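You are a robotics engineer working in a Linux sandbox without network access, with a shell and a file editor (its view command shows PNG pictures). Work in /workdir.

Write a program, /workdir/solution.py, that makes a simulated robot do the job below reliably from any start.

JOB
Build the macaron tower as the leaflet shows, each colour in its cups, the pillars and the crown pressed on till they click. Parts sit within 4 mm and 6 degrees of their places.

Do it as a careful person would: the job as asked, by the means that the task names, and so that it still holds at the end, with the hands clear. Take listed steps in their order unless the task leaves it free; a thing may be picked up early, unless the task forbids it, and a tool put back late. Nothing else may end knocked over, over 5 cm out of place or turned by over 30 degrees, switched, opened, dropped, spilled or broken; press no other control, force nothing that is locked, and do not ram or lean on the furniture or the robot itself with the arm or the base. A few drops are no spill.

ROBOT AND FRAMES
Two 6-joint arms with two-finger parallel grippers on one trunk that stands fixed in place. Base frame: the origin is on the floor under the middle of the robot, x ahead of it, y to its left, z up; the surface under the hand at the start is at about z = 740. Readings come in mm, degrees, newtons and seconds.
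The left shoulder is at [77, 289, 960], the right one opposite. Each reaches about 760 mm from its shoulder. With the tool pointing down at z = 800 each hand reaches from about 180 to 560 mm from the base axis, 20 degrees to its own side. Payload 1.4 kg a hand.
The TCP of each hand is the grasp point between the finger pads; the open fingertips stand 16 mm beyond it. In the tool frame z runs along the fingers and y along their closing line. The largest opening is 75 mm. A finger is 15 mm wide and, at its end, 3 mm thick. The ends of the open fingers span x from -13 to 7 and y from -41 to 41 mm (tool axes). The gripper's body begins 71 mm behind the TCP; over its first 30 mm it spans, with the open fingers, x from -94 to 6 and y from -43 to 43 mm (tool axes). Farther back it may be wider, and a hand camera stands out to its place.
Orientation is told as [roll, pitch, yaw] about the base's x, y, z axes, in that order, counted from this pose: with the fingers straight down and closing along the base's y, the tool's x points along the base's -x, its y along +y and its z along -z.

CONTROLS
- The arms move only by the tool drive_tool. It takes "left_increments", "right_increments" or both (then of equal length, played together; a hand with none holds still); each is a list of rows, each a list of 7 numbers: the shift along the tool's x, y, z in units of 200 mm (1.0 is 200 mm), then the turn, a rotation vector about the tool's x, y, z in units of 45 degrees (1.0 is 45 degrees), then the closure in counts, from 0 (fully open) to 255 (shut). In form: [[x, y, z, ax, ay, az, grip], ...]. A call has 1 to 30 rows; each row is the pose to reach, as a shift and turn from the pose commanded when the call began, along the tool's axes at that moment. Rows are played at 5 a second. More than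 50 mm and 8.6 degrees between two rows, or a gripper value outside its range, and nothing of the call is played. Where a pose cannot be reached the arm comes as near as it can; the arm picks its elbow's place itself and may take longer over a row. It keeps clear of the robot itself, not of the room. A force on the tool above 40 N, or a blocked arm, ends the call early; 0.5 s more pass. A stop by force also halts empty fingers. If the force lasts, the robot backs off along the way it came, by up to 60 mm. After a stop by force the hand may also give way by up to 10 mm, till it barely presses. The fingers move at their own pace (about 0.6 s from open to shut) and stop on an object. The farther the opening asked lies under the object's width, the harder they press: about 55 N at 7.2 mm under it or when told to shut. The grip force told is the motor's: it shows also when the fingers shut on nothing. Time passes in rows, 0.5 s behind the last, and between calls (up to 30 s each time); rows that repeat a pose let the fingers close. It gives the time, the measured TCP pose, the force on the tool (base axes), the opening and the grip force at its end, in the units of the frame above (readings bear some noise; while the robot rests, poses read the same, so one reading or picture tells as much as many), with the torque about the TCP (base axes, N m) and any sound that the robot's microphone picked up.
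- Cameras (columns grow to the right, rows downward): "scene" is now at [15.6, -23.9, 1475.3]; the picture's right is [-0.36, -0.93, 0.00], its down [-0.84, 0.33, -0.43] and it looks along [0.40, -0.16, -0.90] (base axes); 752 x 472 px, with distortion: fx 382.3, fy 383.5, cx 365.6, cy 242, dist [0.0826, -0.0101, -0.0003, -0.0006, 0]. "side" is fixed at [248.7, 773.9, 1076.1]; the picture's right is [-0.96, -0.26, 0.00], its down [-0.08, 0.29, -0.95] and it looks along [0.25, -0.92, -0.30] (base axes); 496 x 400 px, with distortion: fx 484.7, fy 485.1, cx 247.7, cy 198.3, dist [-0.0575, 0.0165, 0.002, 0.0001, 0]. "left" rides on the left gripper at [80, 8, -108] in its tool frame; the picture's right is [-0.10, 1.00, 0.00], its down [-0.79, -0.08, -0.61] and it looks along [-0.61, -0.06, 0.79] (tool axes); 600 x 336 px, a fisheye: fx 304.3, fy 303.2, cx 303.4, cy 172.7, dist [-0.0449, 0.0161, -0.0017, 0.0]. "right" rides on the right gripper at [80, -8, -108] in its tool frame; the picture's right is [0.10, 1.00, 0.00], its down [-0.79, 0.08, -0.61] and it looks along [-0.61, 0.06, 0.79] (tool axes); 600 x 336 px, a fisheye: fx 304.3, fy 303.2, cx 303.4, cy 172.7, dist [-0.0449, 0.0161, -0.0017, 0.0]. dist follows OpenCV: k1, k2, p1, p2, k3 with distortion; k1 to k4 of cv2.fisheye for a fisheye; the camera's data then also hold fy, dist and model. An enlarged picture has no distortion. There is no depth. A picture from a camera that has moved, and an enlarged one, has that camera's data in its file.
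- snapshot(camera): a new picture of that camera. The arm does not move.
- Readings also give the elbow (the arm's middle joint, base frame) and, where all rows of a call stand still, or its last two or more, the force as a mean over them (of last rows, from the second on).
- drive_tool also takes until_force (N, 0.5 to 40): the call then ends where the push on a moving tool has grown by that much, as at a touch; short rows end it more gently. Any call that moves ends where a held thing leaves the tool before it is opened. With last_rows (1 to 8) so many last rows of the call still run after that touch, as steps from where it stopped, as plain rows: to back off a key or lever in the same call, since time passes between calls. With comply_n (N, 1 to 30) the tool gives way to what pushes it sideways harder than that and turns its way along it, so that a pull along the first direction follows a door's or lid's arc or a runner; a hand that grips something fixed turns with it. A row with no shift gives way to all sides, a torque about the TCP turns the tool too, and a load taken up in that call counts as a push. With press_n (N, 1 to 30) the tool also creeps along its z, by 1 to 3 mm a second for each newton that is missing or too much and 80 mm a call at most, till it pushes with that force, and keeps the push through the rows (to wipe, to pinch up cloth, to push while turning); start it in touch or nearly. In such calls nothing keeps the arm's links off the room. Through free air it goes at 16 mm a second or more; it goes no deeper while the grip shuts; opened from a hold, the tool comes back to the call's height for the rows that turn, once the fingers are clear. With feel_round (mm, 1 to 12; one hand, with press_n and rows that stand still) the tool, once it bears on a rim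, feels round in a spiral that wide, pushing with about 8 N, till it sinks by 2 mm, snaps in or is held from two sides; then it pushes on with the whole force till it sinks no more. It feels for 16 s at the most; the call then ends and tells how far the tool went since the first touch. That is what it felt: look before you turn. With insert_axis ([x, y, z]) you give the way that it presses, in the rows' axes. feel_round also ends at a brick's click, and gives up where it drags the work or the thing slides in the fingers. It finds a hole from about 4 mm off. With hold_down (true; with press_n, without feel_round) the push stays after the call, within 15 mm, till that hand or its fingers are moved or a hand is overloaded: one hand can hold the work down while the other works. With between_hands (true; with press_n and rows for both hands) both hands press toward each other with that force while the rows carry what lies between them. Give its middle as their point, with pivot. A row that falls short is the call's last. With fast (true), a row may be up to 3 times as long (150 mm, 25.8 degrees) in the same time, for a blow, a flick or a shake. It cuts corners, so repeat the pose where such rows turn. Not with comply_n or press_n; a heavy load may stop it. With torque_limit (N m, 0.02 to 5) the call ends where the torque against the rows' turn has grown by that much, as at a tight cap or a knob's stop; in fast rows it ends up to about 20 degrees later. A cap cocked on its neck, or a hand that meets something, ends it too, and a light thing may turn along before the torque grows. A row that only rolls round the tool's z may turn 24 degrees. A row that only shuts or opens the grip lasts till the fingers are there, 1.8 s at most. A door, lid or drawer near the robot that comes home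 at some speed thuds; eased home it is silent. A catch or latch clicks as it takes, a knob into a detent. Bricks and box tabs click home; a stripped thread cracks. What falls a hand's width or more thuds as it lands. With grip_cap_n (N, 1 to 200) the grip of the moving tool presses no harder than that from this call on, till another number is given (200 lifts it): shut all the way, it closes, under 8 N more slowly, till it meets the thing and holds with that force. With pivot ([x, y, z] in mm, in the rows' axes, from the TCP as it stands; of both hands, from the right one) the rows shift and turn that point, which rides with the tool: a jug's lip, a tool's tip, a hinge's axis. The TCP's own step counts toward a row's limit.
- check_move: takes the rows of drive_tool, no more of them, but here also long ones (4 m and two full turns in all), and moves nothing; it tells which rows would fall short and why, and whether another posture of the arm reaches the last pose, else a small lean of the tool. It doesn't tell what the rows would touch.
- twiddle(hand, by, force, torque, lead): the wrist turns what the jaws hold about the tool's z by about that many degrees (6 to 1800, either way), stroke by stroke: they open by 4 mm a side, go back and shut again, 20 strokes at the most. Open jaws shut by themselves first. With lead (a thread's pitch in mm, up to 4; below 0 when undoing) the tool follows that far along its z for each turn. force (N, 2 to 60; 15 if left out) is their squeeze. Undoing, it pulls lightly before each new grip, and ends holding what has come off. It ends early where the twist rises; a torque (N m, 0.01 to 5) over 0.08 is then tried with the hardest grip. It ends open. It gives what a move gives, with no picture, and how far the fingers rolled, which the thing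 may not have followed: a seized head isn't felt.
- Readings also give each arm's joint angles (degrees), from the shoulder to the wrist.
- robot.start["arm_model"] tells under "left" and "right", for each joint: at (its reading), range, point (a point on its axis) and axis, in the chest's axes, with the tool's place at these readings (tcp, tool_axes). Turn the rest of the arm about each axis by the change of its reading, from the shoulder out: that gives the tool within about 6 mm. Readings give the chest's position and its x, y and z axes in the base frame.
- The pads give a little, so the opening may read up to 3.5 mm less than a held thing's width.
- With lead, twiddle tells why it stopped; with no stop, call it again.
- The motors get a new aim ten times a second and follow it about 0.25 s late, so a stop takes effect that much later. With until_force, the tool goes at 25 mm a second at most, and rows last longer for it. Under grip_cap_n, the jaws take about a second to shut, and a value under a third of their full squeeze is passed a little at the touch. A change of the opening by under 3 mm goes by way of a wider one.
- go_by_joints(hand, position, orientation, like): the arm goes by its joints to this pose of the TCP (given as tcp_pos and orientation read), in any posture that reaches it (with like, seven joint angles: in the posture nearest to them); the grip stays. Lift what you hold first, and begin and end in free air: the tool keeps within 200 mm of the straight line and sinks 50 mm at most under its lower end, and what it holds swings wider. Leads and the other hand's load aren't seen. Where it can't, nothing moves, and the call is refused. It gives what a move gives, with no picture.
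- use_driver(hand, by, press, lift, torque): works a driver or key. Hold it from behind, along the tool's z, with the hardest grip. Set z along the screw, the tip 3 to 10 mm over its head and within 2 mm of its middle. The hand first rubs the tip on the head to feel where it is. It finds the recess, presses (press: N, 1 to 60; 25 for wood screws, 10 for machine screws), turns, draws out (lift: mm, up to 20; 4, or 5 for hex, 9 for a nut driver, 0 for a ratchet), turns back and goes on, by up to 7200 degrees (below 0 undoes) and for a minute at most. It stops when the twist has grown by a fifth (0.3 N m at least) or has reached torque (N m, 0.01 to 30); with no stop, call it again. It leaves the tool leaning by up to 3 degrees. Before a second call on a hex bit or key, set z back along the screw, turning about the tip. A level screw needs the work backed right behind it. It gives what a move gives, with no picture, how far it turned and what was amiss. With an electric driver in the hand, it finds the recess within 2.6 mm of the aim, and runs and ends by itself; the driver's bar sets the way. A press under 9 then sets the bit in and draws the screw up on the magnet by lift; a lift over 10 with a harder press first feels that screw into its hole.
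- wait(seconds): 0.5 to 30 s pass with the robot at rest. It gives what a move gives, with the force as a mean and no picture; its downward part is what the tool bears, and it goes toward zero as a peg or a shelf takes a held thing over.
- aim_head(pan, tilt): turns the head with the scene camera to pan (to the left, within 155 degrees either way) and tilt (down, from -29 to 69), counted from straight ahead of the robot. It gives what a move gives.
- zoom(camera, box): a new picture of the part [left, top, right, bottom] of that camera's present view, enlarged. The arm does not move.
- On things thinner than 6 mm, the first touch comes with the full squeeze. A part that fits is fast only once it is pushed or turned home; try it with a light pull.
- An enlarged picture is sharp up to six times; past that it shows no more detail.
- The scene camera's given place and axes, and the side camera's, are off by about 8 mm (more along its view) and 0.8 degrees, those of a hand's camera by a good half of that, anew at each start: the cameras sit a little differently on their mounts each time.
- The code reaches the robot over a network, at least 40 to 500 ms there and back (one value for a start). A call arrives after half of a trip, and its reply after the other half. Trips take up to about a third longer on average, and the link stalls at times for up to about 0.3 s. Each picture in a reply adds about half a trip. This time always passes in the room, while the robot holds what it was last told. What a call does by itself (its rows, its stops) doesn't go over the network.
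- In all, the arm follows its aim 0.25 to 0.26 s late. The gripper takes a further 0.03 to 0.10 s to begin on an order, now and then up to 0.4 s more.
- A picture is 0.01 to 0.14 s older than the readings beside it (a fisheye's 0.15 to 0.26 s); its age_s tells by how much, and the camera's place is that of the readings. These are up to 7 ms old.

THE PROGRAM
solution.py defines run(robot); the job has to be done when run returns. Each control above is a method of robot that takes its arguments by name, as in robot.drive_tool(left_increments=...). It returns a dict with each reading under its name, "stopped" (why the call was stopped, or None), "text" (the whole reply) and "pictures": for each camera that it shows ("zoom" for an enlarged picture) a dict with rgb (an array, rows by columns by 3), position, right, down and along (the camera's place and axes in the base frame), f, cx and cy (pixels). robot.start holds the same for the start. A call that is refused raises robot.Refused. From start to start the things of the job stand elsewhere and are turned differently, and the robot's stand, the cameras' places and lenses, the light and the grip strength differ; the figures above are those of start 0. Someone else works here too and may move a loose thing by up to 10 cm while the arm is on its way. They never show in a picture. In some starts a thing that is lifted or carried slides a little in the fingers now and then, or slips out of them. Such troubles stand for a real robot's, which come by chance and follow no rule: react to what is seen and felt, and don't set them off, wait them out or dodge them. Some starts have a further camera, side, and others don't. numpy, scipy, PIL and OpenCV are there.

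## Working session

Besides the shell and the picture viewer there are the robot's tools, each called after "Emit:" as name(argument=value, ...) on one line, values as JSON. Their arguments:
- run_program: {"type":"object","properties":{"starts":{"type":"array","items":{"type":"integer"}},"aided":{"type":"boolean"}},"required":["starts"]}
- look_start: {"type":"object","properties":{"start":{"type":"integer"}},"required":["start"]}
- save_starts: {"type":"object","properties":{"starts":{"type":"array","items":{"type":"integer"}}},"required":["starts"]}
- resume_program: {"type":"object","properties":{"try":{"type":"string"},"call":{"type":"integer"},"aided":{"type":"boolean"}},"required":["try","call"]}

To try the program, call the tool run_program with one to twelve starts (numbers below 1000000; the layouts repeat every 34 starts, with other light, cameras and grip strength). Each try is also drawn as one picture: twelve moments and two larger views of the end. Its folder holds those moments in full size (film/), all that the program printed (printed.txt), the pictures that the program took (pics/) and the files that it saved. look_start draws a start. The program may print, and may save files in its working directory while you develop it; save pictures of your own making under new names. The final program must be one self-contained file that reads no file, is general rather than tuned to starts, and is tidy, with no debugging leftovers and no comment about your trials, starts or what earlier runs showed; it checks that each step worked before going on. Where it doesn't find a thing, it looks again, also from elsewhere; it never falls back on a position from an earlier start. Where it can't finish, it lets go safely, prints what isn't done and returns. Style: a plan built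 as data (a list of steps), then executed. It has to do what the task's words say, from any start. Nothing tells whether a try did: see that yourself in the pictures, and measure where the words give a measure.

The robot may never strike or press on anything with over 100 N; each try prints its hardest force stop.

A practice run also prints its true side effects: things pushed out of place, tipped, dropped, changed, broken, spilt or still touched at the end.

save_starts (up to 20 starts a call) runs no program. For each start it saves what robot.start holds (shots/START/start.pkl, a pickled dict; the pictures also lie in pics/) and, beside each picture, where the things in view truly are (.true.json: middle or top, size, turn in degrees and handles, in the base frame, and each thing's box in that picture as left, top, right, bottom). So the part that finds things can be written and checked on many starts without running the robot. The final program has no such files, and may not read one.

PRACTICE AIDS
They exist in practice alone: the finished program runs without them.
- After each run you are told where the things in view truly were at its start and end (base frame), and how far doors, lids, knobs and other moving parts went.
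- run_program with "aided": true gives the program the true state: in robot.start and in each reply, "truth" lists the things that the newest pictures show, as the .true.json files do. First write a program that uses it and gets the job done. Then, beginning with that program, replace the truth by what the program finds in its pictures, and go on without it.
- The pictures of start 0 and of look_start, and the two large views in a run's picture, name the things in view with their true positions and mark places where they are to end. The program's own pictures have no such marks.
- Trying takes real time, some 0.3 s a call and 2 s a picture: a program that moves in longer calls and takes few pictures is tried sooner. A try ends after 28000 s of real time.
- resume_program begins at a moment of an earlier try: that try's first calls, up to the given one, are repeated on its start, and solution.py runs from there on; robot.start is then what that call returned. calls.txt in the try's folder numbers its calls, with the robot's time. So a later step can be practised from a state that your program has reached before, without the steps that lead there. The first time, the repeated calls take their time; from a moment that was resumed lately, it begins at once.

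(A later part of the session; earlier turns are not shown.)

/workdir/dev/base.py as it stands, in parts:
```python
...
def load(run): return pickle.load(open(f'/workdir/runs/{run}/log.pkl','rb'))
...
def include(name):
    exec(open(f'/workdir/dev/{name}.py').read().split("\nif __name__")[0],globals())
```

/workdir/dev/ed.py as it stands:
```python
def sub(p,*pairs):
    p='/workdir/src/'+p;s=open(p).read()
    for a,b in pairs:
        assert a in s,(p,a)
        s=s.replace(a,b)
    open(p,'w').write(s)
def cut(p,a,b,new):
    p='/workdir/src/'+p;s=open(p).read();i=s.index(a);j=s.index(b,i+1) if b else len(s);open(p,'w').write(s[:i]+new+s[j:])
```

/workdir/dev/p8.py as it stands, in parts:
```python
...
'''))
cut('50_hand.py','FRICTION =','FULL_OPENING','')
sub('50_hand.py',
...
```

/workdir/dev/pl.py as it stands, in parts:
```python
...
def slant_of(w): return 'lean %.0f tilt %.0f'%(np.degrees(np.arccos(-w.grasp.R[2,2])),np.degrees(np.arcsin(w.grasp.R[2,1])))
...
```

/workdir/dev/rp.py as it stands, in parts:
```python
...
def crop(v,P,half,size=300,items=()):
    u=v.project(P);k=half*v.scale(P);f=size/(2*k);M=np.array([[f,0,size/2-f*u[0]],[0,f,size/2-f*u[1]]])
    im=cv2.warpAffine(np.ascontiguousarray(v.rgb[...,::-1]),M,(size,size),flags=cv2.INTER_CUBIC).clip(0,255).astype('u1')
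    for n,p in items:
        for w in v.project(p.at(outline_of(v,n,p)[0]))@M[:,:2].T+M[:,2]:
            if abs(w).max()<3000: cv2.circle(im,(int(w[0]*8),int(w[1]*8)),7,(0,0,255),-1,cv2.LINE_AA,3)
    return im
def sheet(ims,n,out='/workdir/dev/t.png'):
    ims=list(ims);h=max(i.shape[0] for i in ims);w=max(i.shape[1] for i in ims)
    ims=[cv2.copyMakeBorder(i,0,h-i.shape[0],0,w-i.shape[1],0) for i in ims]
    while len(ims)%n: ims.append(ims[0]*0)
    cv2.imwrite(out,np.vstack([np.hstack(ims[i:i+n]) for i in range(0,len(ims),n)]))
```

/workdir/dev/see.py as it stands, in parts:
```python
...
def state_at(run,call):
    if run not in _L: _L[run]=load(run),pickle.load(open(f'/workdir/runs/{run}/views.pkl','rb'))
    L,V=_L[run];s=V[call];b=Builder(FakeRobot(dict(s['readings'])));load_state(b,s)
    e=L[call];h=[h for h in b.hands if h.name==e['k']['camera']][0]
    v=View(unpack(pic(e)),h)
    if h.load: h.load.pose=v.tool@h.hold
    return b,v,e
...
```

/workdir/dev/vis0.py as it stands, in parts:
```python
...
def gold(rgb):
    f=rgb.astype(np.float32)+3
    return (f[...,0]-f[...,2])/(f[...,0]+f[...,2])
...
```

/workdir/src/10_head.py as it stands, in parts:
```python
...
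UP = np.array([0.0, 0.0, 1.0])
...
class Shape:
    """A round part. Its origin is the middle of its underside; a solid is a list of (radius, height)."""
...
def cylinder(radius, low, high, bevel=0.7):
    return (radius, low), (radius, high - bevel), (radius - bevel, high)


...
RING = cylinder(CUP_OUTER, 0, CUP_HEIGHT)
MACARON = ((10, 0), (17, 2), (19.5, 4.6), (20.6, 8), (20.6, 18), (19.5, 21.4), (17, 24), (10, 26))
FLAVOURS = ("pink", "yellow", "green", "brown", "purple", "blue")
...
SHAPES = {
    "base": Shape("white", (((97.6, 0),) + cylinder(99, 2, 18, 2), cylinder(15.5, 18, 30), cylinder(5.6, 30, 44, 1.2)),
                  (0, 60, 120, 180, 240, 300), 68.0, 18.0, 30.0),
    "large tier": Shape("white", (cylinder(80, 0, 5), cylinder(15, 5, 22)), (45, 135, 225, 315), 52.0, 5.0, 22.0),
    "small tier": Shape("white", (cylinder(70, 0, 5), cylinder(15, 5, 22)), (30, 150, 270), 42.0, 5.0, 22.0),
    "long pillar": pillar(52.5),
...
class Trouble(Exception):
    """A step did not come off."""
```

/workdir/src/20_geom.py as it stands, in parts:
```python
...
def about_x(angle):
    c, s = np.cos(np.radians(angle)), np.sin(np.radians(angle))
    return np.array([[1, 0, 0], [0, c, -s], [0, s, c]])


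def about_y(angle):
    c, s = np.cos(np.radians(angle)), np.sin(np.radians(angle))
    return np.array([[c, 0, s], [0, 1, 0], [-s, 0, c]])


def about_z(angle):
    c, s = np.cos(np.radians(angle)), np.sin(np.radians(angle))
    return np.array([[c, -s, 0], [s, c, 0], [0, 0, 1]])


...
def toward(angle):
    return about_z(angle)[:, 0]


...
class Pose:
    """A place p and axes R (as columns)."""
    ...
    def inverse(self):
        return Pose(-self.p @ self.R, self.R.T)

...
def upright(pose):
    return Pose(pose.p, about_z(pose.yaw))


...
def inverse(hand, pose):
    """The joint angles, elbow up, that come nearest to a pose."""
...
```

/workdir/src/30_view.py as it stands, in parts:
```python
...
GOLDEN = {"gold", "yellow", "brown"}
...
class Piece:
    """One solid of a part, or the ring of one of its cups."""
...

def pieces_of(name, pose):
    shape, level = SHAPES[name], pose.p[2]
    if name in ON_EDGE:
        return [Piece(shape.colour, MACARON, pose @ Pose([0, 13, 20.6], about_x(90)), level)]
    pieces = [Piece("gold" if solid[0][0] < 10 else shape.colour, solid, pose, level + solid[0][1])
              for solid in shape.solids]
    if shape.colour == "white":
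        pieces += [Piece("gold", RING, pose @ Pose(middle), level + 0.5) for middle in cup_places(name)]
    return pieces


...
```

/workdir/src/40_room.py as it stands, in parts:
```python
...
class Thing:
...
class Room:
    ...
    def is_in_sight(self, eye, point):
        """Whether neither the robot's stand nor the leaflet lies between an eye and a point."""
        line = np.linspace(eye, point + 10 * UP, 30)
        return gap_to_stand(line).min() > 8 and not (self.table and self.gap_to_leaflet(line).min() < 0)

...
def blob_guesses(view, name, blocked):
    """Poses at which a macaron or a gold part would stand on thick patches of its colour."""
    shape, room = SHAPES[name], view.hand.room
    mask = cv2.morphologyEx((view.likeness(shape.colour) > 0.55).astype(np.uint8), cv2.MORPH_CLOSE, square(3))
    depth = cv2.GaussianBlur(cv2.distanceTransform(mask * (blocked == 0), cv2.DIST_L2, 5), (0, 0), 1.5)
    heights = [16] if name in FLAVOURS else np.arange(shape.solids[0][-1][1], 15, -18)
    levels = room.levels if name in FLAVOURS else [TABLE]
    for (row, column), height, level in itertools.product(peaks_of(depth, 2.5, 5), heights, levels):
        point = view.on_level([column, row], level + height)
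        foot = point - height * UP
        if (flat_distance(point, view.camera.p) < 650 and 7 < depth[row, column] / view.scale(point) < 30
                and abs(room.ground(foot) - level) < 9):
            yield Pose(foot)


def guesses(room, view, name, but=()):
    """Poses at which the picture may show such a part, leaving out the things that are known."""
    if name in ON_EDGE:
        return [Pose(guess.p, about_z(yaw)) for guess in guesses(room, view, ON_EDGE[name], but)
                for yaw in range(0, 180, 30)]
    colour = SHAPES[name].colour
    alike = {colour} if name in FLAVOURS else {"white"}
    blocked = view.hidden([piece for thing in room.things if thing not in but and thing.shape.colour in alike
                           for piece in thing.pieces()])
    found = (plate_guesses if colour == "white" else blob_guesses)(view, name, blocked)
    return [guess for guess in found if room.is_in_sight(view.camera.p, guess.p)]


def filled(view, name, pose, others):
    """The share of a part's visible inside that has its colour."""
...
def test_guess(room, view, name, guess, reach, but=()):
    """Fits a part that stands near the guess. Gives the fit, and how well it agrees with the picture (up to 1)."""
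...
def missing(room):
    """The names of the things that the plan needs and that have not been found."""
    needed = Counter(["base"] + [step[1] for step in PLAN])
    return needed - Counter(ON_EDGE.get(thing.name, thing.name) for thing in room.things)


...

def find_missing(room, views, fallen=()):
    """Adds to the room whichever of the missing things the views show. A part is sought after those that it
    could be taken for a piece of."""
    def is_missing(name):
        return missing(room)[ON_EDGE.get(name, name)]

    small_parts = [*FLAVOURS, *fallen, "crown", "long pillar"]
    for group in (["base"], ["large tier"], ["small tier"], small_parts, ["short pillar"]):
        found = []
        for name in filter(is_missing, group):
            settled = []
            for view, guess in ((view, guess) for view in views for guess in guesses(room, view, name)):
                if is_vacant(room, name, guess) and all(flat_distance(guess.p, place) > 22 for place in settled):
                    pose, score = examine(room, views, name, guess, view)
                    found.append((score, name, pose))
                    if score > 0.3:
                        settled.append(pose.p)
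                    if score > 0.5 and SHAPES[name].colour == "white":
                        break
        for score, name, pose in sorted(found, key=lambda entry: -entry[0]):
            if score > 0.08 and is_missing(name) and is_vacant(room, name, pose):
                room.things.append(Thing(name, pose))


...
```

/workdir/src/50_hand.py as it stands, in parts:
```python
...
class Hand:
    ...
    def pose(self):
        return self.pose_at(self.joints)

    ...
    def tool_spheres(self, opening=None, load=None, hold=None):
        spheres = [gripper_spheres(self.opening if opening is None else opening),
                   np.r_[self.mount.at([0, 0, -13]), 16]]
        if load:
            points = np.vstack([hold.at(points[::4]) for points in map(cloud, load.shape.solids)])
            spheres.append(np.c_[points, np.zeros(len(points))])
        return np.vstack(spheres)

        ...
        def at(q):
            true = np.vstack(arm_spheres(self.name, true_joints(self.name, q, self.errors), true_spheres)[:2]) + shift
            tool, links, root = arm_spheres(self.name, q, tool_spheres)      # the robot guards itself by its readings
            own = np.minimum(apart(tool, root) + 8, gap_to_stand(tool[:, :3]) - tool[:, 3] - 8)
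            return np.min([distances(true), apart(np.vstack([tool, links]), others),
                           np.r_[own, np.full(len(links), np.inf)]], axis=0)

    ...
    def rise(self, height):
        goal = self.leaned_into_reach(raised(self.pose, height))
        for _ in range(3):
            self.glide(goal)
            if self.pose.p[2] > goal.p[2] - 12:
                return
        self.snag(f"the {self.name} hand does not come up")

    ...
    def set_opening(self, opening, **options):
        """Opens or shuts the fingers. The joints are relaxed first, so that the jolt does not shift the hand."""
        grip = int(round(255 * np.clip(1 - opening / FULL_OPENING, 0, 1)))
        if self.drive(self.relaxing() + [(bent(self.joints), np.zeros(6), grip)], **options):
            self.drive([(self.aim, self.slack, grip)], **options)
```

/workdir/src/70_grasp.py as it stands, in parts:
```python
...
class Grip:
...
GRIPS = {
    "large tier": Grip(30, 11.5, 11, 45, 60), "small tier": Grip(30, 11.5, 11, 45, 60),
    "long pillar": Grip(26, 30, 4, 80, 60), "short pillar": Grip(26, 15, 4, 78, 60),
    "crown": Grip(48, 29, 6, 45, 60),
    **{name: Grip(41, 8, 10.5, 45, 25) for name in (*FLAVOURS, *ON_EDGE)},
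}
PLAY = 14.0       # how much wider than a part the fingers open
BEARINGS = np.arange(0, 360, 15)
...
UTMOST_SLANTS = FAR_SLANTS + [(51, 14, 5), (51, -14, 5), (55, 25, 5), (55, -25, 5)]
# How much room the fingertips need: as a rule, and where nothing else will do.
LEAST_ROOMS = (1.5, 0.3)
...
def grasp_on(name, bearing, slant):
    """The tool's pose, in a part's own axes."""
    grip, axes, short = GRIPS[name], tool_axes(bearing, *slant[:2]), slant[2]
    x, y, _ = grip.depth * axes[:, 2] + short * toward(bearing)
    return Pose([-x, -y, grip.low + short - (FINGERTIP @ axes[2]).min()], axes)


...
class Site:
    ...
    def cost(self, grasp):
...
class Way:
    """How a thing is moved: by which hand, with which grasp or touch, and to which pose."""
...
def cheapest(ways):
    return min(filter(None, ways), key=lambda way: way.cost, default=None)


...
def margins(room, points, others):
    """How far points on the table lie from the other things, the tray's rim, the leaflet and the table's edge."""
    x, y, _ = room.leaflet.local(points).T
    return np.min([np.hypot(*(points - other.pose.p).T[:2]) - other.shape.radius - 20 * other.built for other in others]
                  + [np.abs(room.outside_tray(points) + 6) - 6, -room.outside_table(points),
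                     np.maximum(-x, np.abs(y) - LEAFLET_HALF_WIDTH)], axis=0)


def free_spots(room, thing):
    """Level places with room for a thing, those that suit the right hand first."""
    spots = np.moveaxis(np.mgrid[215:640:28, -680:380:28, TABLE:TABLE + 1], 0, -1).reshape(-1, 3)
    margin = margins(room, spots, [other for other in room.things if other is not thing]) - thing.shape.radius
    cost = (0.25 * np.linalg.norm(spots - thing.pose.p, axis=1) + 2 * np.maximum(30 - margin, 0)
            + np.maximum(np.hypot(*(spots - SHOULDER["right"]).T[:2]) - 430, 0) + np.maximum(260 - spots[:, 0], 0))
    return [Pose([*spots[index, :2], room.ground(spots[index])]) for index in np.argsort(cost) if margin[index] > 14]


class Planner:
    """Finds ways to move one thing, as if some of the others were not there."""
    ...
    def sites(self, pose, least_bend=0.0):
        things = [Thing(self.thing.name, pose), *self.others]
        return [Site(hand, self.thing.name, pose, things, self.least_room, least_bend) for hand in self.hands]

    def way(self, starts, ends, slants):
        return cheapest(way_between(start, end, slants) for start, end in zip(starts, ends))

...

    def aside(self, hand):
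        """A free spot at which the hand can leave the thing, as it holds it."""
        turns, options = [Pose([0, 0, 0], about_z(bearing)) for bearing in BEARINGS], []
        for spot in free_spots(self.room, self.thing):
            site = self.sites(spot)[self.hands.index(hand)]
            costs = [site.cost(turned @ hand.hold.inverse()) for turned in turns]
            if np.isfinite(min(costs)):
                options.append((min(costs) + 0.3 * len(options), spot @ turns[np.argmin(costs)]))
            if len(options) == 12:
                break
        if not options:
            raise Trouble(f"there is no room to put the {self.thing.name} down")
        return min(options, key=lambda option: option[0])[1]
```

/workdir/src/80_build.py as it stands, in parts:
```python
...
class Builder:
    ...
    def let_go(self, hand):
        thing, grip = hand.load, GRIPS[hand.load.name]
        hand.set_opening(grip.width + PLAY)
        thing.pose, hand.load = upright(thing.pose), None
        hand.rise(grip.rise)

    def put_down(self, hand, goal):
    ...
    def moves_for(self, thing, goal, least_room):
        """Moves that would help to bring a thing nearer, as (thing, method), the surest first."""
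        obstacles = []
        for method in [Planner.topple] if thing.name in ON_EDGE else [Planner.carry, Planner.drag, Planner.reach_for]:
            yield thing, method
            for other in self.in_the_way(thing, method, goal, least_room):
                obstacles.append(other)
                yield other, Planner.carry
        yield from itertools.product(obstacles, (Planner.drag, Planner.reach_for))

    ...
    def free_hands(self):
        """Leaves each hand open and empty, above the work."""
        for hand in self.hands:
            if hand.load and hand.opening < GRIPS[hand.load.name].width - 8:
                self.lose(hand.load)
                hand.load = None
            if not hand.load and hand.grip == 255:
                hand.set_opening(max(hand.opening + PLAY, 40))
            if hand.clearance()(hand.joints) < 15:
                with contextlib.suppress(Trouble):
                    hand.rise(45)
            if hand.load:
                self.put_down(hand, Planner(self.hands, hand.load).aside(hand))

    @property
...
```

View /workdir/runs/045_start159/film.png

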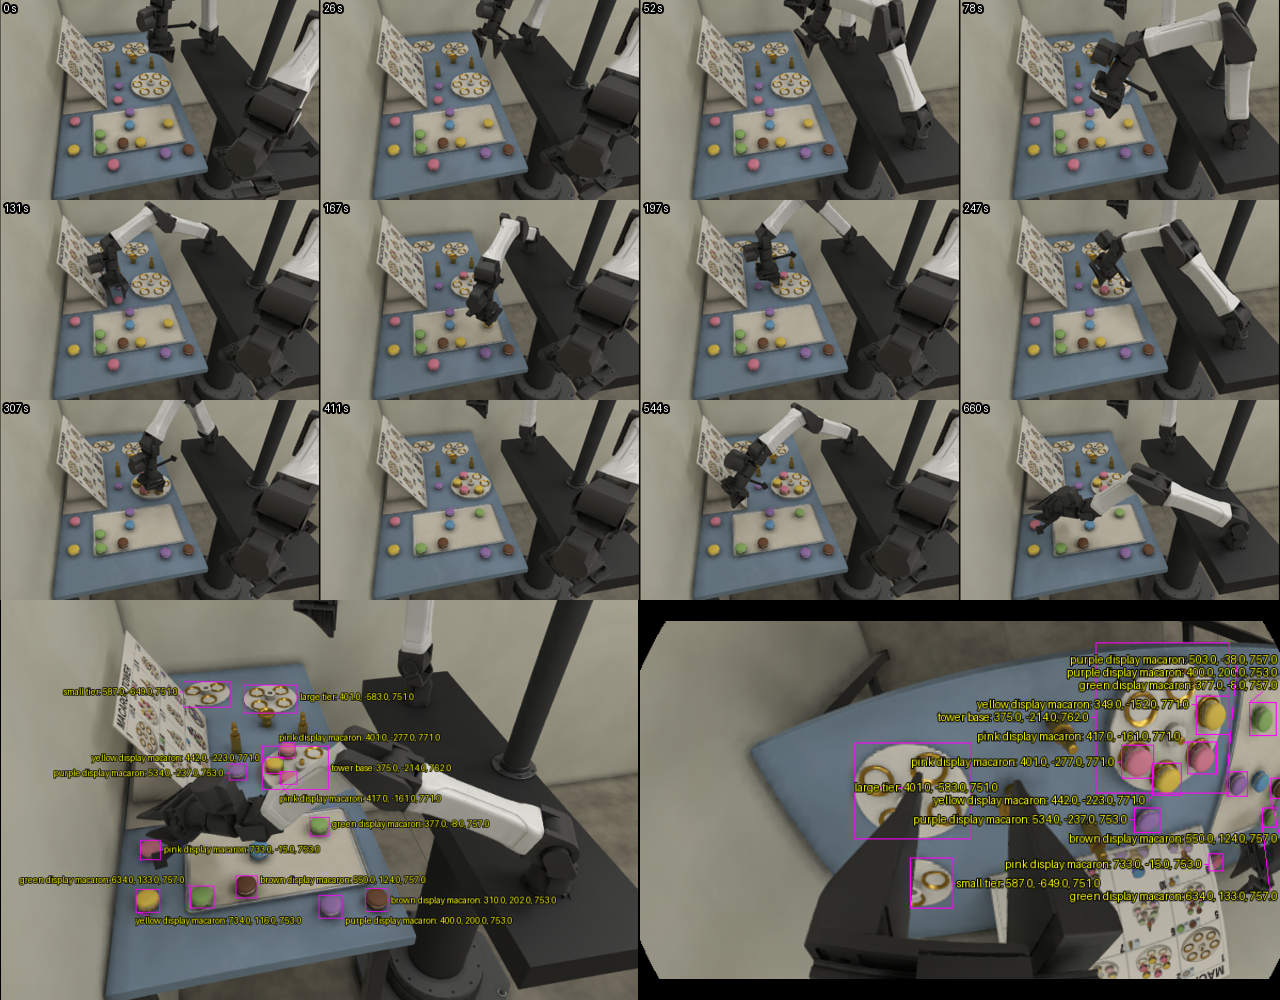

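```bash
cd /workdir/dev; python3 see.py 045_start159 175 185 188 199 202 209 215 225; sed -n '/STEP 4/,$p' ../runs/045_start159/notes.txt | grep "settled\|jaw" | tail -14; for r in 038_start23 039_start23 033_start23; do echo $r; grep "DRAG\|dragged\|take pink\|touch" ../runs/$r/notes.txt | grep -A4 DRAG | head -40 | cut -c1-140; done
```

```text
[155]   settled 0 [-0.5 -0.2 -2.7]
[161]   settled 4 [-0.9  0.3 -1.9]
[163]   jaw 0 [-0.   1.1 -0.1]
[170]   jaw 55.0 [ 0.1 -0.3  0.2]
[173]   jaw 0 [ 0.5  0.5 -0.1]
[178]   settled 0 [ 0.5 -1.  -0.7]
[186]   jaw 0 [0.6 0.8 2.1]
[192]   settled 1 [-0.1  0.4 -0.4]
[200]   jaw 0 [-0.7 -1.1 -4.7]
[205]   settled 0 [ 1.2 -0.7  1. ]
[212]   jaw 0 [ 0.2 -0.2  0. ]
[221]   settled 4 [ -7.3   5.1 -13.4]
[226]   jaw 40 [ 0.1  0.4 -0.1]
[227]   jaw 40 [ 0.1 -0.2 -0.3]
038_start23
[0]  DRAG pink [739.3 -25.8 738.3] right lean 66 cost 16.2 -> [717.   -8.7 738.3]
[6]   touch [ 1.8  2.2  6.7  0.5 -0.8 -0.1] F [ 1.2  0.2 -0.3]
[7]   touch [-0.7 -0.   0.1 -0.  -0.1 -0.1] F [ 0.7  1.2 -1.2]
[9]   dragged to [738.1 -25.4 741.2]
[9]  DRAG pink [738.1 -25.4 741.2] right lean 66 cost 12.2 -> [715.9  -8.4 741.2]
[15]   touch [ 4.1  1.6  5.2  0.6 -1.9  0.1] F [-4.6 -2.5  3.2]
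[16]   touch [ 0.5  1.   2.4 -0.  -0.4 -0. ] F [ 4.2  2.9 -2.4]
[18]   dragged to [737.7 -26.1 742. ]
[18]  DRAG pink [737.7 -26.1 742. ] right lean 66 cost 11.5 -> [717.9  -6.3 742. ]
[24]   touch [ 3.   0.9  5.7  0.7 -1.2 -0.2] F [-5.1 -2.5  2.6]
[25]   touch [ 0.6  1.7  2.3  0.2 -0.5  0.1] F [ 2.3  0.8 -0.5]
[27]   dragged to [736.3 -26.2 741.7]
[27]  DRAG pink [736.3 -26.2 741.7] right lean 66 cost 11.2 -> [714.1  -9.1 741.7]
[33]   touch [ 2.   1.1  6.1  0.2 -0.4 -0.2] F [-1.  -0.5  2. ]
[34]   touch [ 0.4  1.   0.4 -0.1 -0.   0.2] F [ 2.9  0.2 -1.3]
[36]   dragged to [737.2 -26.1 741.9]
[36]  DRAG pink [737.2 -26.1 741.9] right lean 66 cost 11.4 -> [717.4  -6.3 741.9]
[42]   touch [ 1.9  0.5  5.9  0.4 -0.8  0.1] F [-4.1 -2.2  3.1]
[43]   touch [ 1.7  1.3  3.2  0.3 -0.7  0.2] F [ 4.3  2.4 -2.4]
[45]   dragged to [736.5 -25.8 741.6]
[45]  DRAG pink [736.5 -25.8 741.6] right lean 66 cost 11.3 -> [716.7  -6.  741.6]
[51]   touch [ 1.8  1.1  5.8  0.4 -0.7 -0.2] F [-4.  -2.8  2.5]
[52]   touch [ 0.5  1.2  2.4 -0.1 -0.3  0.2] F [ 3.5  1.8 -1.1]
[54]   dragged to [737.2 -26.2 742.1]
[54]  DRAG pink [737.2 -26.2 742.1] right lean 66 cost 11.0 -> [717.4  -6.4 742.1]
[60]   touch [ 1.   0.3  5.6  0.2 -0.4 -0.2] F [-4.2 -2.8  2.5]
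[61]   touch [ 1.   0.3  4.1 -0.1 -0.2  0.2] F [ 2.   1.3 -1.2]
[63]   dragged to [735.2 -26.5 741.4]
[63]  DRAG pink [735.2 -26.5 741.4] right lean 66 cost 11.1 -> [713.   -9.4 741.4]
[69]   touch [ 1.6  0.6  6.3  0.3 -0.7 -0.2] F [-3.9 -2.2  3.6]
[70]   touch [ 0.4  0.4  1.7  0.1 -0.2  0.2] F [ 4.1  3.5 -2.7]
[72]   dragged to [735.1 -26.3 741.6]
[72]  DRAG pink [735.1 -26.3 741.6] right lean 66 cost 10.9 -> [712.9  -9.2 741.6]
[78]   touch [ 2.1  1.6  5.6  0.6 -0.8 -0.1] F [-8.  -5.7  5. ]
[79]   touch [-0.3  0.2 -2.1 -0.5  0.2  0.3] F [ 3.8  2.2 -1.5]
[81]   dragged to [737.6 -26.4 741.6]
[81]  DRAG pink [737.6 -26.4 741.6] right lean 66 cost 11.8 -> [717.8  -6.6 741.6]
[87]   touch [ 2.   0.3  6.4  0.1 -0.6  0. ] F [-3.9 -2.5  2.2]
[88]   touch [ 1.   2.3  2.   0.2 -0.2  0.3] F [ 4.7  2.2 -1.7]
[90]   dragged to [738.  -26.5 741.5]
039_start23
[19]  DRAG pink [739.3 -25.8 738.3] right lean 66 cost 20.4 -> [728.5   0.1 738.3]
[31]   touch [ 2.7  2.6  8.5  0.4 -1.1  0.1] F [-5.8 -1.5  3.8]
[32]   touch [ 3.6 -1.1  9.   0.5 -1.3  0. ] F [-3.6 -2.9  2.2]
[34]   dragged to [727.2 -12.7 741.4]
[34]  DRAG pink [727.2 -12.7 741.4] right lean 66 cost 19.2 -> [710.1   9.5 741.4]
[40]   touch [ 3.3  0.1  7.5  0.8 -1.3 -0.4] F [-5.4 -2.7  2.3]
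[41]   touch [ 3.5  0.3  9.4  0.4 -1.4 -0.2] F [ 0.9  0.6 -0.7]
[43]   dragged to [716.4   0.2 742.4]
[43]  DRAG pink [716.4   0.2 742.4] left lean 62 cost 5.5 -> [705.7  26.1 742.4]
[54]  DRAG pink [722.1  -8.3 738.1] right lean 62 cost 15.1 -> [705.   13.9 738.1]
[63]   touch [ 3.5  0.  10.   0.8 -1.3 -0.2] F [-5.1 -2.   2.6]
[64]   touch [ 4.5 -0.2 11.6  0.2 -1.7 -0.3] F [ 2.3  0.  -0.2]
[66]   dragged to [705.4  19.5 742.4]
[66]  DRAG pink [705.4  19.5 742.4] right lean 62 cost 4.9 -> [701.7  47.3 742.4]
[72]   touch [ 1.6  2.   5.2  0.2 -0.8  0.1] F [-3.4 -3.   3. ]
[73]   touch [ 0.6  0.2 -0.9  0.2  0.1 -0. ] F [-4.5 -3.8  2.4]
[75]   dragged to [715.8  43.1 743.2]
[75]  DRAG pink [715.8  43.1 743.2] left lean 57 cost 3.7 -> [698.7  65.3 743.2]
[84]   touch [ 0.7 -1.1  7.9 -0.3 -1.5 -0.2] F [-6.8  2.8  3.6]
[86]   touch [ 2.1 -1.6 10.3 -0.5 -1.4 -0. ] F [ 4.7 -2.7 -1.7]
[88]   dragged to [709.6  48.3 738.1]
[88]  DRAG pink [709.6  48.3 738.1] left lean 57 cost 2.8 -> [698.9  74.2 738.1]
[94]   touch [ 2.  -0.3  3.5 -0.3 -0.5 -0. ] F [-3.1  0.5  1. ]
[95]   touch [ 2.9 -2.6  7.3 -0.3 -1.2  0. ] F [ 2.8 -3.  -1.1]
[97]   dragged to [706.5  66.6 737.9]
[97]  DRAG pink [706.5  66.6 737.9] left lean 57 cost 2.9 -> [699.3  93.6 737.9]
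[103]   touch [ 0.1  1.6 -0.2  0.  -0.   0.2] F [-2.   1.1  1.6]
[104]   touch [-0.5 -0.6  0.4 -0.  -0.1  0.4] F [ 3.2 -1.7 -1. ]
[106]   dragged to [707.5  89.1 737.8]
[106]  DRAG pink [707.5  89.1 737.8] left lean 50 cost 5.6 -> [687.7 108.9 737.8]
[114]   touch [ 2.9 -2.4  6.1 -0.5 -0.8  0.1] F [-1.2  0.9  1.2]
[116]   touch [ 3.4 -2.6  8.3 -0.7 -1.3  0.1] F [ 3.  -2.3 -1.5]
[118]   dragged to [693.6 101.6 734.1]
[123]   touch [-2.  -0.6 -1.2  0.   0.3 -0.1] F [-1.7  1.   1. ]
--
[194]  DRAG yellow [740.2 108.2 737.4] left lean 57 cost 12.0 -> [715.9 122.2 737.4]
[206]   touch [-4.1  0.9 11.1 -0.6 -2.3 -0.1] F [-8.3  2.2  1.5]
[208]   touch [ 6.  -1.4 14.5 -0.6 -2.4  0. ] F [ 3.8 -1.6  0.1]
[210]   dragged to [753.1 105.5 735.4]
[210]  DRAG yellow [753.1 105.5 735.4] left lean 57 cost 15.2 -> [727.2 116.2 735.4]
033_start23
```

View /workdir/dev/t.png

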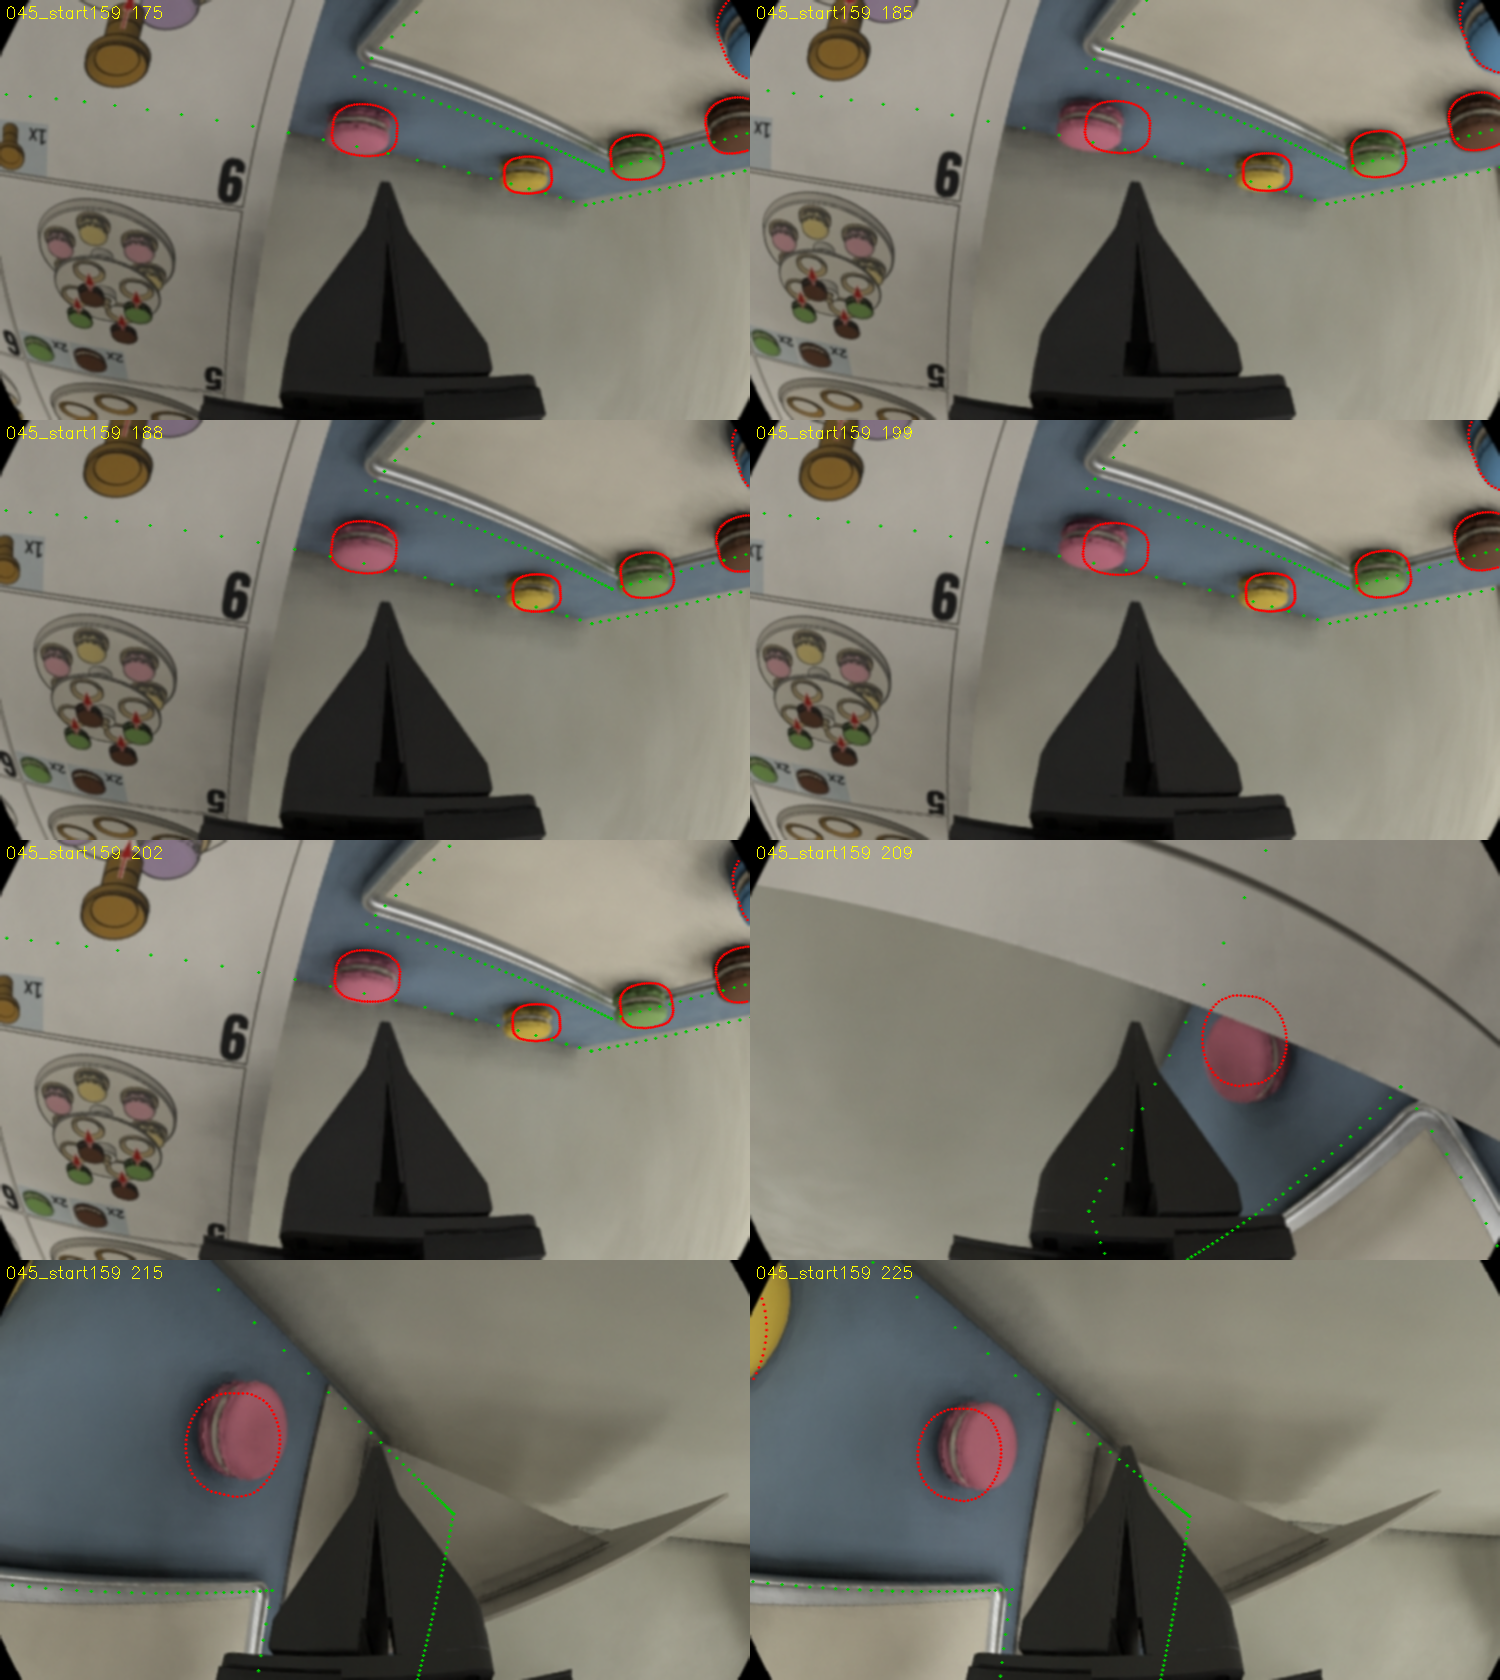

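```bash
cd /workdir; cp -r src bak/src_10; cat dev/ed.py dev/more.py dev/base.py dev/rp.py; grep -n "ON_EDGE" src/*.py
```

```text
def sub(p,*pairs):
    p='/workdir/src/'+p;s=open(p).read()
    for a,b in pairs:
        assert a in s,(p,a)
        s=s.replace(a,b)
    open(p,'w').write(s)
def cut(p,a,b,new):
    p='/workdir/src/'+p;s=open(p).read();i=s.index(a);j=s.index(b,i+1) if b else len(s);open(p,'w').write(s[:i]+new+s[j:])

import glob,pickle,json,sys
exec("".join(open(f).read() for f in sorted(glob.glob("/workdir/src/*.py"))+["/workdir/dev/wrap.py"]))
def outline_of(view,n,p):
    P=pieces_of(n,p);pts,N,o,vis,sh,r=trace_edges(view,P,[],2.0);return p.local(pts[vis|sh]),N[vis|sh]
np.set_printoptions(precision=2,suppress=True,linewidth=200)
def load(run): return pickle.load(open(f'/workdir/runs/{run}/log.pkl','rb'))
def truth(s):
    T={}
    for f in glob.glob(f'/workdir/shots/{s%34}/pics/*.true.json'):
        for t in json.load(open(f))['things']: T[(t['name'],tuple(t['centre']))]=t
    return [(n.replace(' display macaron','').replace('tower ',''),Pose([*c[:2],t['foot_top_z'][0]],about_z(t['yaw']))) for (n,c),t in T.items()]
def readpose(l,h): return Pose(l[h+'_tcp_pos'],Rotation.from_euler('xyz',l[h+'_orientation'],degrees=True).as_matrix()@TOOL_DOWN)
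def pic(e): return list(e['r']['pictures'].values())[0]
def draw(view,items,im=None):
    im=view.rgb[...,::-1].astype('u1').copy() if im is None else im
    for n,p in items:
        P,N=outline_of(view,n,p)
        for u in view.project(p.at(P)):
            if abs(u).max()<3000: cv2.circle(im,(int(u[0]*8),int(u[1]*8)),7,(0,0,255),-1,cv2.LINE_AA,3)
    return im
def include(name):
    exec(open(f'/workdir/dev/{name}.py').read().split("\nif __name__")[0],globals())
exec(open('/workdir/dev/base.py').read())
def replay(run,tail,upto=10**9):
    global REC
    g=globals();exec(open(tail).read(),g);REC=Rec(None,run,upto)
    try: return g['main'](REC)
    except (SystemExit,Trouble,AssertionError) as e:
        tb=e.__traceback__;L={}
        while tb:
            for k,v in tb.tb_frame.f_locals.items(): L.setdefault(k,v)
            tb=tb.tb_next
        print('ended:',repr(e));return L
def crop(v,P,half,size=300,items=()):
    u=v.project(P);k=half*v.scale(P);f=size/(2*k);M=np.array([[f,0,size/2-f*u[0]],[0,f,size/2-f*u[1]]])
    im=cv2.warpAffine(np.ascontiguousarray(v.rgb[...,::-1]),M,(size,size),flags=cv2.INTER_CUBIC).clip(0,255).astype('u1')
    for n,p in items:
        for w in v.project(p.at(outline_of(v,n,p)[0]))@M[:,:2].T+M[:,2]:
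            if abs(w).max()<3000: cv2.circle(im,(int(w[0]*8),int(w[1]*8)),7,(0,0,255),-1,cv2.LINE_AA,3)
    return im
def sheet(ims,n,out='/workdir/dev/t.png'):
    ims=list(ims);h=max(i.shape[0] for i in ims);w=max(i.shape[1] for i in ims)
    ims=[cv2.copyMakeBorder(i,0,h-i.shape[0],0,w-i.shape[1],0) for i in ims]
    while len(ims)%n: ims.append(ims[0]*0)
    cv2.imwrite(out,np.vstack([np.hstack(ims[i:i+n]) for i in range(0,len(ims),n)]))
src/10_head.py:76:ON_EDGE = {f"{flavour} on edge": flavour for flavour in FLAVOURS}      # as a macaron may land when it has slipped
src/10_head.py:86:    **{name: Shape(flavour, (cylinder(22, 0, 41),)) for name, flavour in ON_EDGE.items()},
src/30_view.py:194:    if name in ON_EDGE:
src/40_room.py:246:    if name in ON_EDGE:
src/40_room.py:247:        return [Pose(guess.p, about_z(yaw)) for guess in guesses(room, view, ON_EDGE[name], but)
src/40_room.py:302:    return needed - Counter(ON_EDGE.get(thing.name, thing.name) for thing in room.things)
src/40_room.py:317:        return missing(room)[ON_EDGE.get(name, name)]
src/70_grasp.py:16:    **{name: Grip(41, 8, 10.5, 45, 25) for name in (*FLAVOURS, *ON_EDGE)},
src/80_build.py:98:            find_missing(self.room, views, ON_EDGE)
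src/80_build.py:161:        thing.name = ON_EDGE.get(thing.name, thing.name)
src/80_build.py:276:        for method in [Planner.topple] if thing.name in ON_EDGE else [Planner.carry, Planner.drag, Planner.reach_for]:
src/80_build.py:315:            fallen = [thing for thing in self.room.things if thing.name in ON_EDGE]
```

```bash
cd /workdir/dev; cat > x.py <<'EOF'
from ed import *
sub('10_head.py',
('''ON_EDGE = {f"{flavour} on edge": flavour for flavour in FLAVOURS}      # as a macaron may land when it has slipped
''','''# How a part may land when it has slipped. Its shape then only covers the place where it is touched.
ON_EDGE = {f"{flavour} on edge": flavour for flavour in FLAVOURS}
ON_SIDE = {f"{name} on its side": name for name in ("crown", "long pillar", "short pillar")}
FALLEN = {**ON_EDGE, **ON_SIDE}
'''),
('''for name, flavour in ON_EDGE.items()},
''','''for name, flavour in ON_EDGE.items()},
    **{name: Shape("gold", (cylinder(24.3, 0, 47) if part == "crown" else cylinder(12.7, 0, 25.4),))
       for name, part in ON_SIDE.items()},
'''))
sub('30_view.py',
('''def pieces_of(name, pose):
    shape, level = SHAPES[name], pose.p[2]
    if name in ON_EDGE:
        return [Piece(shape.colour, MACARON, pose @ Pose([0, 13, 20.6], about_x(90)), level)]
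''','''def lying(name):
    """A fallen part's pose in level axes. A gold part's foot points along x, away from where it is held."""
    if name in ON_EDGE:
        return Pose([0, 13, 20.6], about_x(90))
    slope, held_at = (17.9, 40) if ON_SIDE[name] == "crown" else (0, 29)
    return Pose(np.cos(np.radians(slope)) * np.array([held_at, 0, 12.7]), about_y(slope - 90))


def pieces_of(name, pose):
    if name in FALLEN:
        return pieces_of(FALLEN[name], pose @ lying(name))
    shape, level = SHAPES[name], pose.p[2]
'''))
sub('40_room.py',
('''    heights = [16] if name in FLAVOURS else np.arange(shape.solids[0][-1][1], 15, -18)
''','''    heights = [16] if name in (*FLAVOURS, *ON_SIDE) else np.arange(shape.solids[0][-1][1], 15, -18)
'''),
('''    alike = {colour} if name in FLAVOURS else {"white"}
''','''    alike = {colour} if name in FLAVOURS else {"white", *GOLDEN} if name in ON_SIDE else {"white"}
'''),
('''    return [guess for guess in found if room.is_in_sight(view.camera.p, guess.p)]
''','''    return [laid_over(view, name, guess.p) if name in ON_SIDE else guess
            for guess in found if room.is_in_sight(view.camera.p, guess.p)]


def laid_over(view, name, point):
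    """The pose near a point at which a gold part on its side covers the most gold."""
    poses = (Pose(point + along * toward(yaw), about_z(yaw)) for yaw in range(0, 360, 15) for along in (-10, 0, 10))
    return max(poses, key=lambda pose: filled(view, name, pose, []))
'''),
('''Counter(ON_EDGE.get(thing.name, thing.name) for''','''Counter(FALLEN.get(thing.name, thing.name) for'''),
('''def find_missing(room, views, fallen=()):''','''def find_missing(room, views, fallen=()):'''),
('''    def is_missing(name):
        return missing(room)[ON_EDGE.get(name, name)]

    small_parts = [*FLAVOURS, *fallen, "crown", "long pillar"]
    for group in (["base"], ["large tier"], ["small tier"], small_parts, ["short pillar"]):
        found = []
        for name in filter(is_missing, group):
''','''    def is_missing(name):
        return missing(room)[FALLEN.get(name, name)]

    for group in (["base"], ["large tier"], ["small tier"], [*FLAVOURS, "crown", "long pillar"], ["short pillar"]):
        found = []
        for name in filter(is_missing, group + [name for name in fallen if FALLEN[name] in group]):
'''))
sub('50_hand.py',
('''            points = np.vstack([hold.at(points[::4]) for points in map(cloud, load.shape.solids)])
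''','''            points = np.vstack([piece.points[::4] for piece in pieces_of(load.name, hold) if piece.solid is not RING])
'''))
sub('70_grasp.py',
('''    "crown": Grip(48, 29, 6, 45, 60),
''','''    "crown": Grip(48, 29, 6, 45, 60), "crown on its side": Grip(48, 12, 6, 45, 60),
    "long pillar on its side": Grip(26, 5, 11, 45, 60), "short pillar on its side": Grip(26, 5, 11, 45, 60),
'''),
('''# How much room the fingertips need''','''# Grasps on a gold part that lies on its side, as (bearing, lean): to stand it up, and to lay it elsewhere.
STANDING_UP = [(0, 50), (0, 45), (0, 40), (0, 54), (0, 35), (180, -36), (180, -30), (180, -22)]
LAYING = list(itertools.product((0, 180), (0, 15, -15, 30, -28, 45)))
# How much room the fingertips need'''),
('''    margin = margins(room, spots, [other for other in room.things if other is not thing]) - thing.shape.radius
''','''    radius = 60 if thing.name in ON_SIDE else thing.shape.radius
    margin = margins(room, spots, [other for other in room.things if other is not thing]) - radius
'''))
cut('70_grasp.py','    def aside(self, hand):',None,'''    def leave(self, hand, *grasps):
        """A way to a free spot at which a hand can leave the thing, and which suits each of the grasps."""
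        turns, ways = [Pose([0, 0, 0], about_z(bearing)) for bearing in BEARINGS], []
        for spot in free_spots(self.room, self.thing):
            site = self.sites(spot)[self.hands.index(hand)]
            costs = [sum(site.cost(turned @ grasp) for grasp in grasps) for turned in turns]
            if np.isfinite(min(costs)):
                ways.append(Way(min(costs) + 0.3 * len(ways), hand, grasps[0], spot @ turns[np.argmin(costs)]))
            if len(ways) == 12:
                break
        return cheapest(ways)

    def takes(self, options):
        """Those of the grasps that a hand can make, the easiest first."""
        grasps = [grasp_on(self.thing.name, bearing, (lean, 0, 0)) for bearing, lean in options]
        ways = [Way(start.cost(grasp), start.hand, grasp, None) for start in self.starts for grasp in grasps]
        return sorted((way for way in ways if np.isfinite(way.cost)), key=lambda way: way.cost)

    def stand_up(self, _):
        """A way to take a gold part that lies on its side with the hand leaning one way, and to leave it upright
        with the hand leaning the other."""
        standing, ways = Planner(self.hands, Thing(ON_SIDE[self.thing.name], self.thing.pose), self.least_room), []
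        standing.others, upended = self.others, lying(self.thing.name).inverse()
        for take in self.takes(STANDING_UP):
            put = standing.leave(take.hand, upended @ take.grasp)
            ways.append(put and Way(take.cost + put.cost, take.hand, take.grasp, put.goal @ upended))
        return cheapest(ways)

    def lay_ready(self, _):
        """A way to lay a gold part where it can be stood up."""
        ready = [grasp_on(self.thing.name, bearing, (lean, 0, 0)) for bearing, lean in STANDING_UP[:3]]
        return next(filter(None, (self.leave(take.hand, take.grasp, *ready) for take in self.takes(LAYING))), None)


''')
sub('80_build.py',
('find_missing(self.room, views, ON_EDGE)','find_missing(self.room, views, FALLEN)'),
('''        thing, grip = hand.load, GRIPS[hand.load.name]
        hand.set_opening(grip.width + PLAY)
        thing.pose, hand.load = upright(thing.pose), None
        hand.rise(grip.rise)
''','''        thing = hand.load
        hand.set_opening(GRIPS[thing.name].width + PLAY)
        if thing.name in ON_SIDE and thing.pose.tilt > 45:
            thing.name, thing.pose = ON_SIDE[thing.name], thing.pose @ lying(thing.name)
        thing.pose, hand.load = upright(thing.pose), None
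        hand.rise(GRIPS[thing.name].rise)
'''),
('''        obstacles = []
        for method in [Planner.topple] if thing.name in ON_EDGE else [Planner.carry, Planner.drag, Planner.reach_for]:
''','''        obstacles, methods = [], [Planner.carry, Planner.drag, Planner.reach_for]
        if thing.name in FALLEN:
            methods = [Planner.topple] if thing.name in ON_EDGE else [Planner.stand_up, Planner.lay_ready]
        for method in methods:
'''),
('for thing in self.room.things if thing.name in ON_EDGE]','for thing in self.room.things if thing.name in FALLEN]'),
('''                self.put_down(hand, Planner(self.hands, hand.load).aside(hand))
''','''                way = Planner(self.hands, hand.load).leave(hand, hand.hold.inverse())
                if not way:
                    raise Trouble(f"there is no room to put the {hand.load.name} down")
                self.put_down(hand, way.goal)
'''))
EOF
python3 x.py; cat > c.py <<'EOF'
exec(open('/workdir/dev/base.py').read());include('map');include('pl')
run='045_start152';views=[];ims=[]
for call in (646,648,651,656):
    b,v,e=state_at(run,call); t=time.time(); find_missing(b.room,[v],FALLEN)
    c=[x for x in b.room.things if 'crown' in x.name]; print(call,[(x.name,x.pose.p,x.pose.yaw) for x in c],time.time()-t)
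    for x in c:
        f,q=test_guess(b.room,v,x.name,x.pose,6,[x]); print('  ',f.share,f.count,q,f.pose.p)
        ims.append(crop(v,x.pose.p+20*UP,50,300,[(x.name,f.pose)]))
        if call==646:
            for m in (Planner.stand_up,Planner.lay_ready):
                t=time.time();w=m(Planner(b.hands,x),None);print(m.__name__,w and (w.cost,w.hand.name,slant_of(w),w.goal.p,w.goal.tilt),time.time()-t)
sheet(ims,4)
EOF
python3 c.py
```

```text
646 [('crown on its side', array([ 491., -356.,  740.]), np.float64(6.64280130483824))] 0.12264037132263184
   1.0 61 1.0 [ 491. -356.  738.]
stand_up (np.float64(1.9995294219424886), 'right', 'lean 50 tilt 0', array([ 388., -344.,  773.]), np.float64(72.1)) 2.2473766803741455
lay_ready (np.float64(2.2094116574309757), 'right', 'lean 30 tilt 0', array([ 467., -372.,  740.]), np.float64(0.0)) 1.6966042518615723
648 [('crown on its side', array([ 489., -356.,  740.]), np.float64(6.007168091519984))] 0.11290478706359863
   1.0 64 1.0 [ 489. -357.  737.]
651 [('crown on its side', array([ 490., -357.,  740.]), np.float64(7.710884190710189))] 0.11485075950622559
   1.0 67 0.9949152542372881 [ 490. -357.  738.]
656 [('crown on its side', array([ 490., -356.,  740.]), np.float64(-0.8461733847622599))] 0.11373496055603027
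   1.0 52 0.9986945169712794 [ 490. -357.  738.]
```

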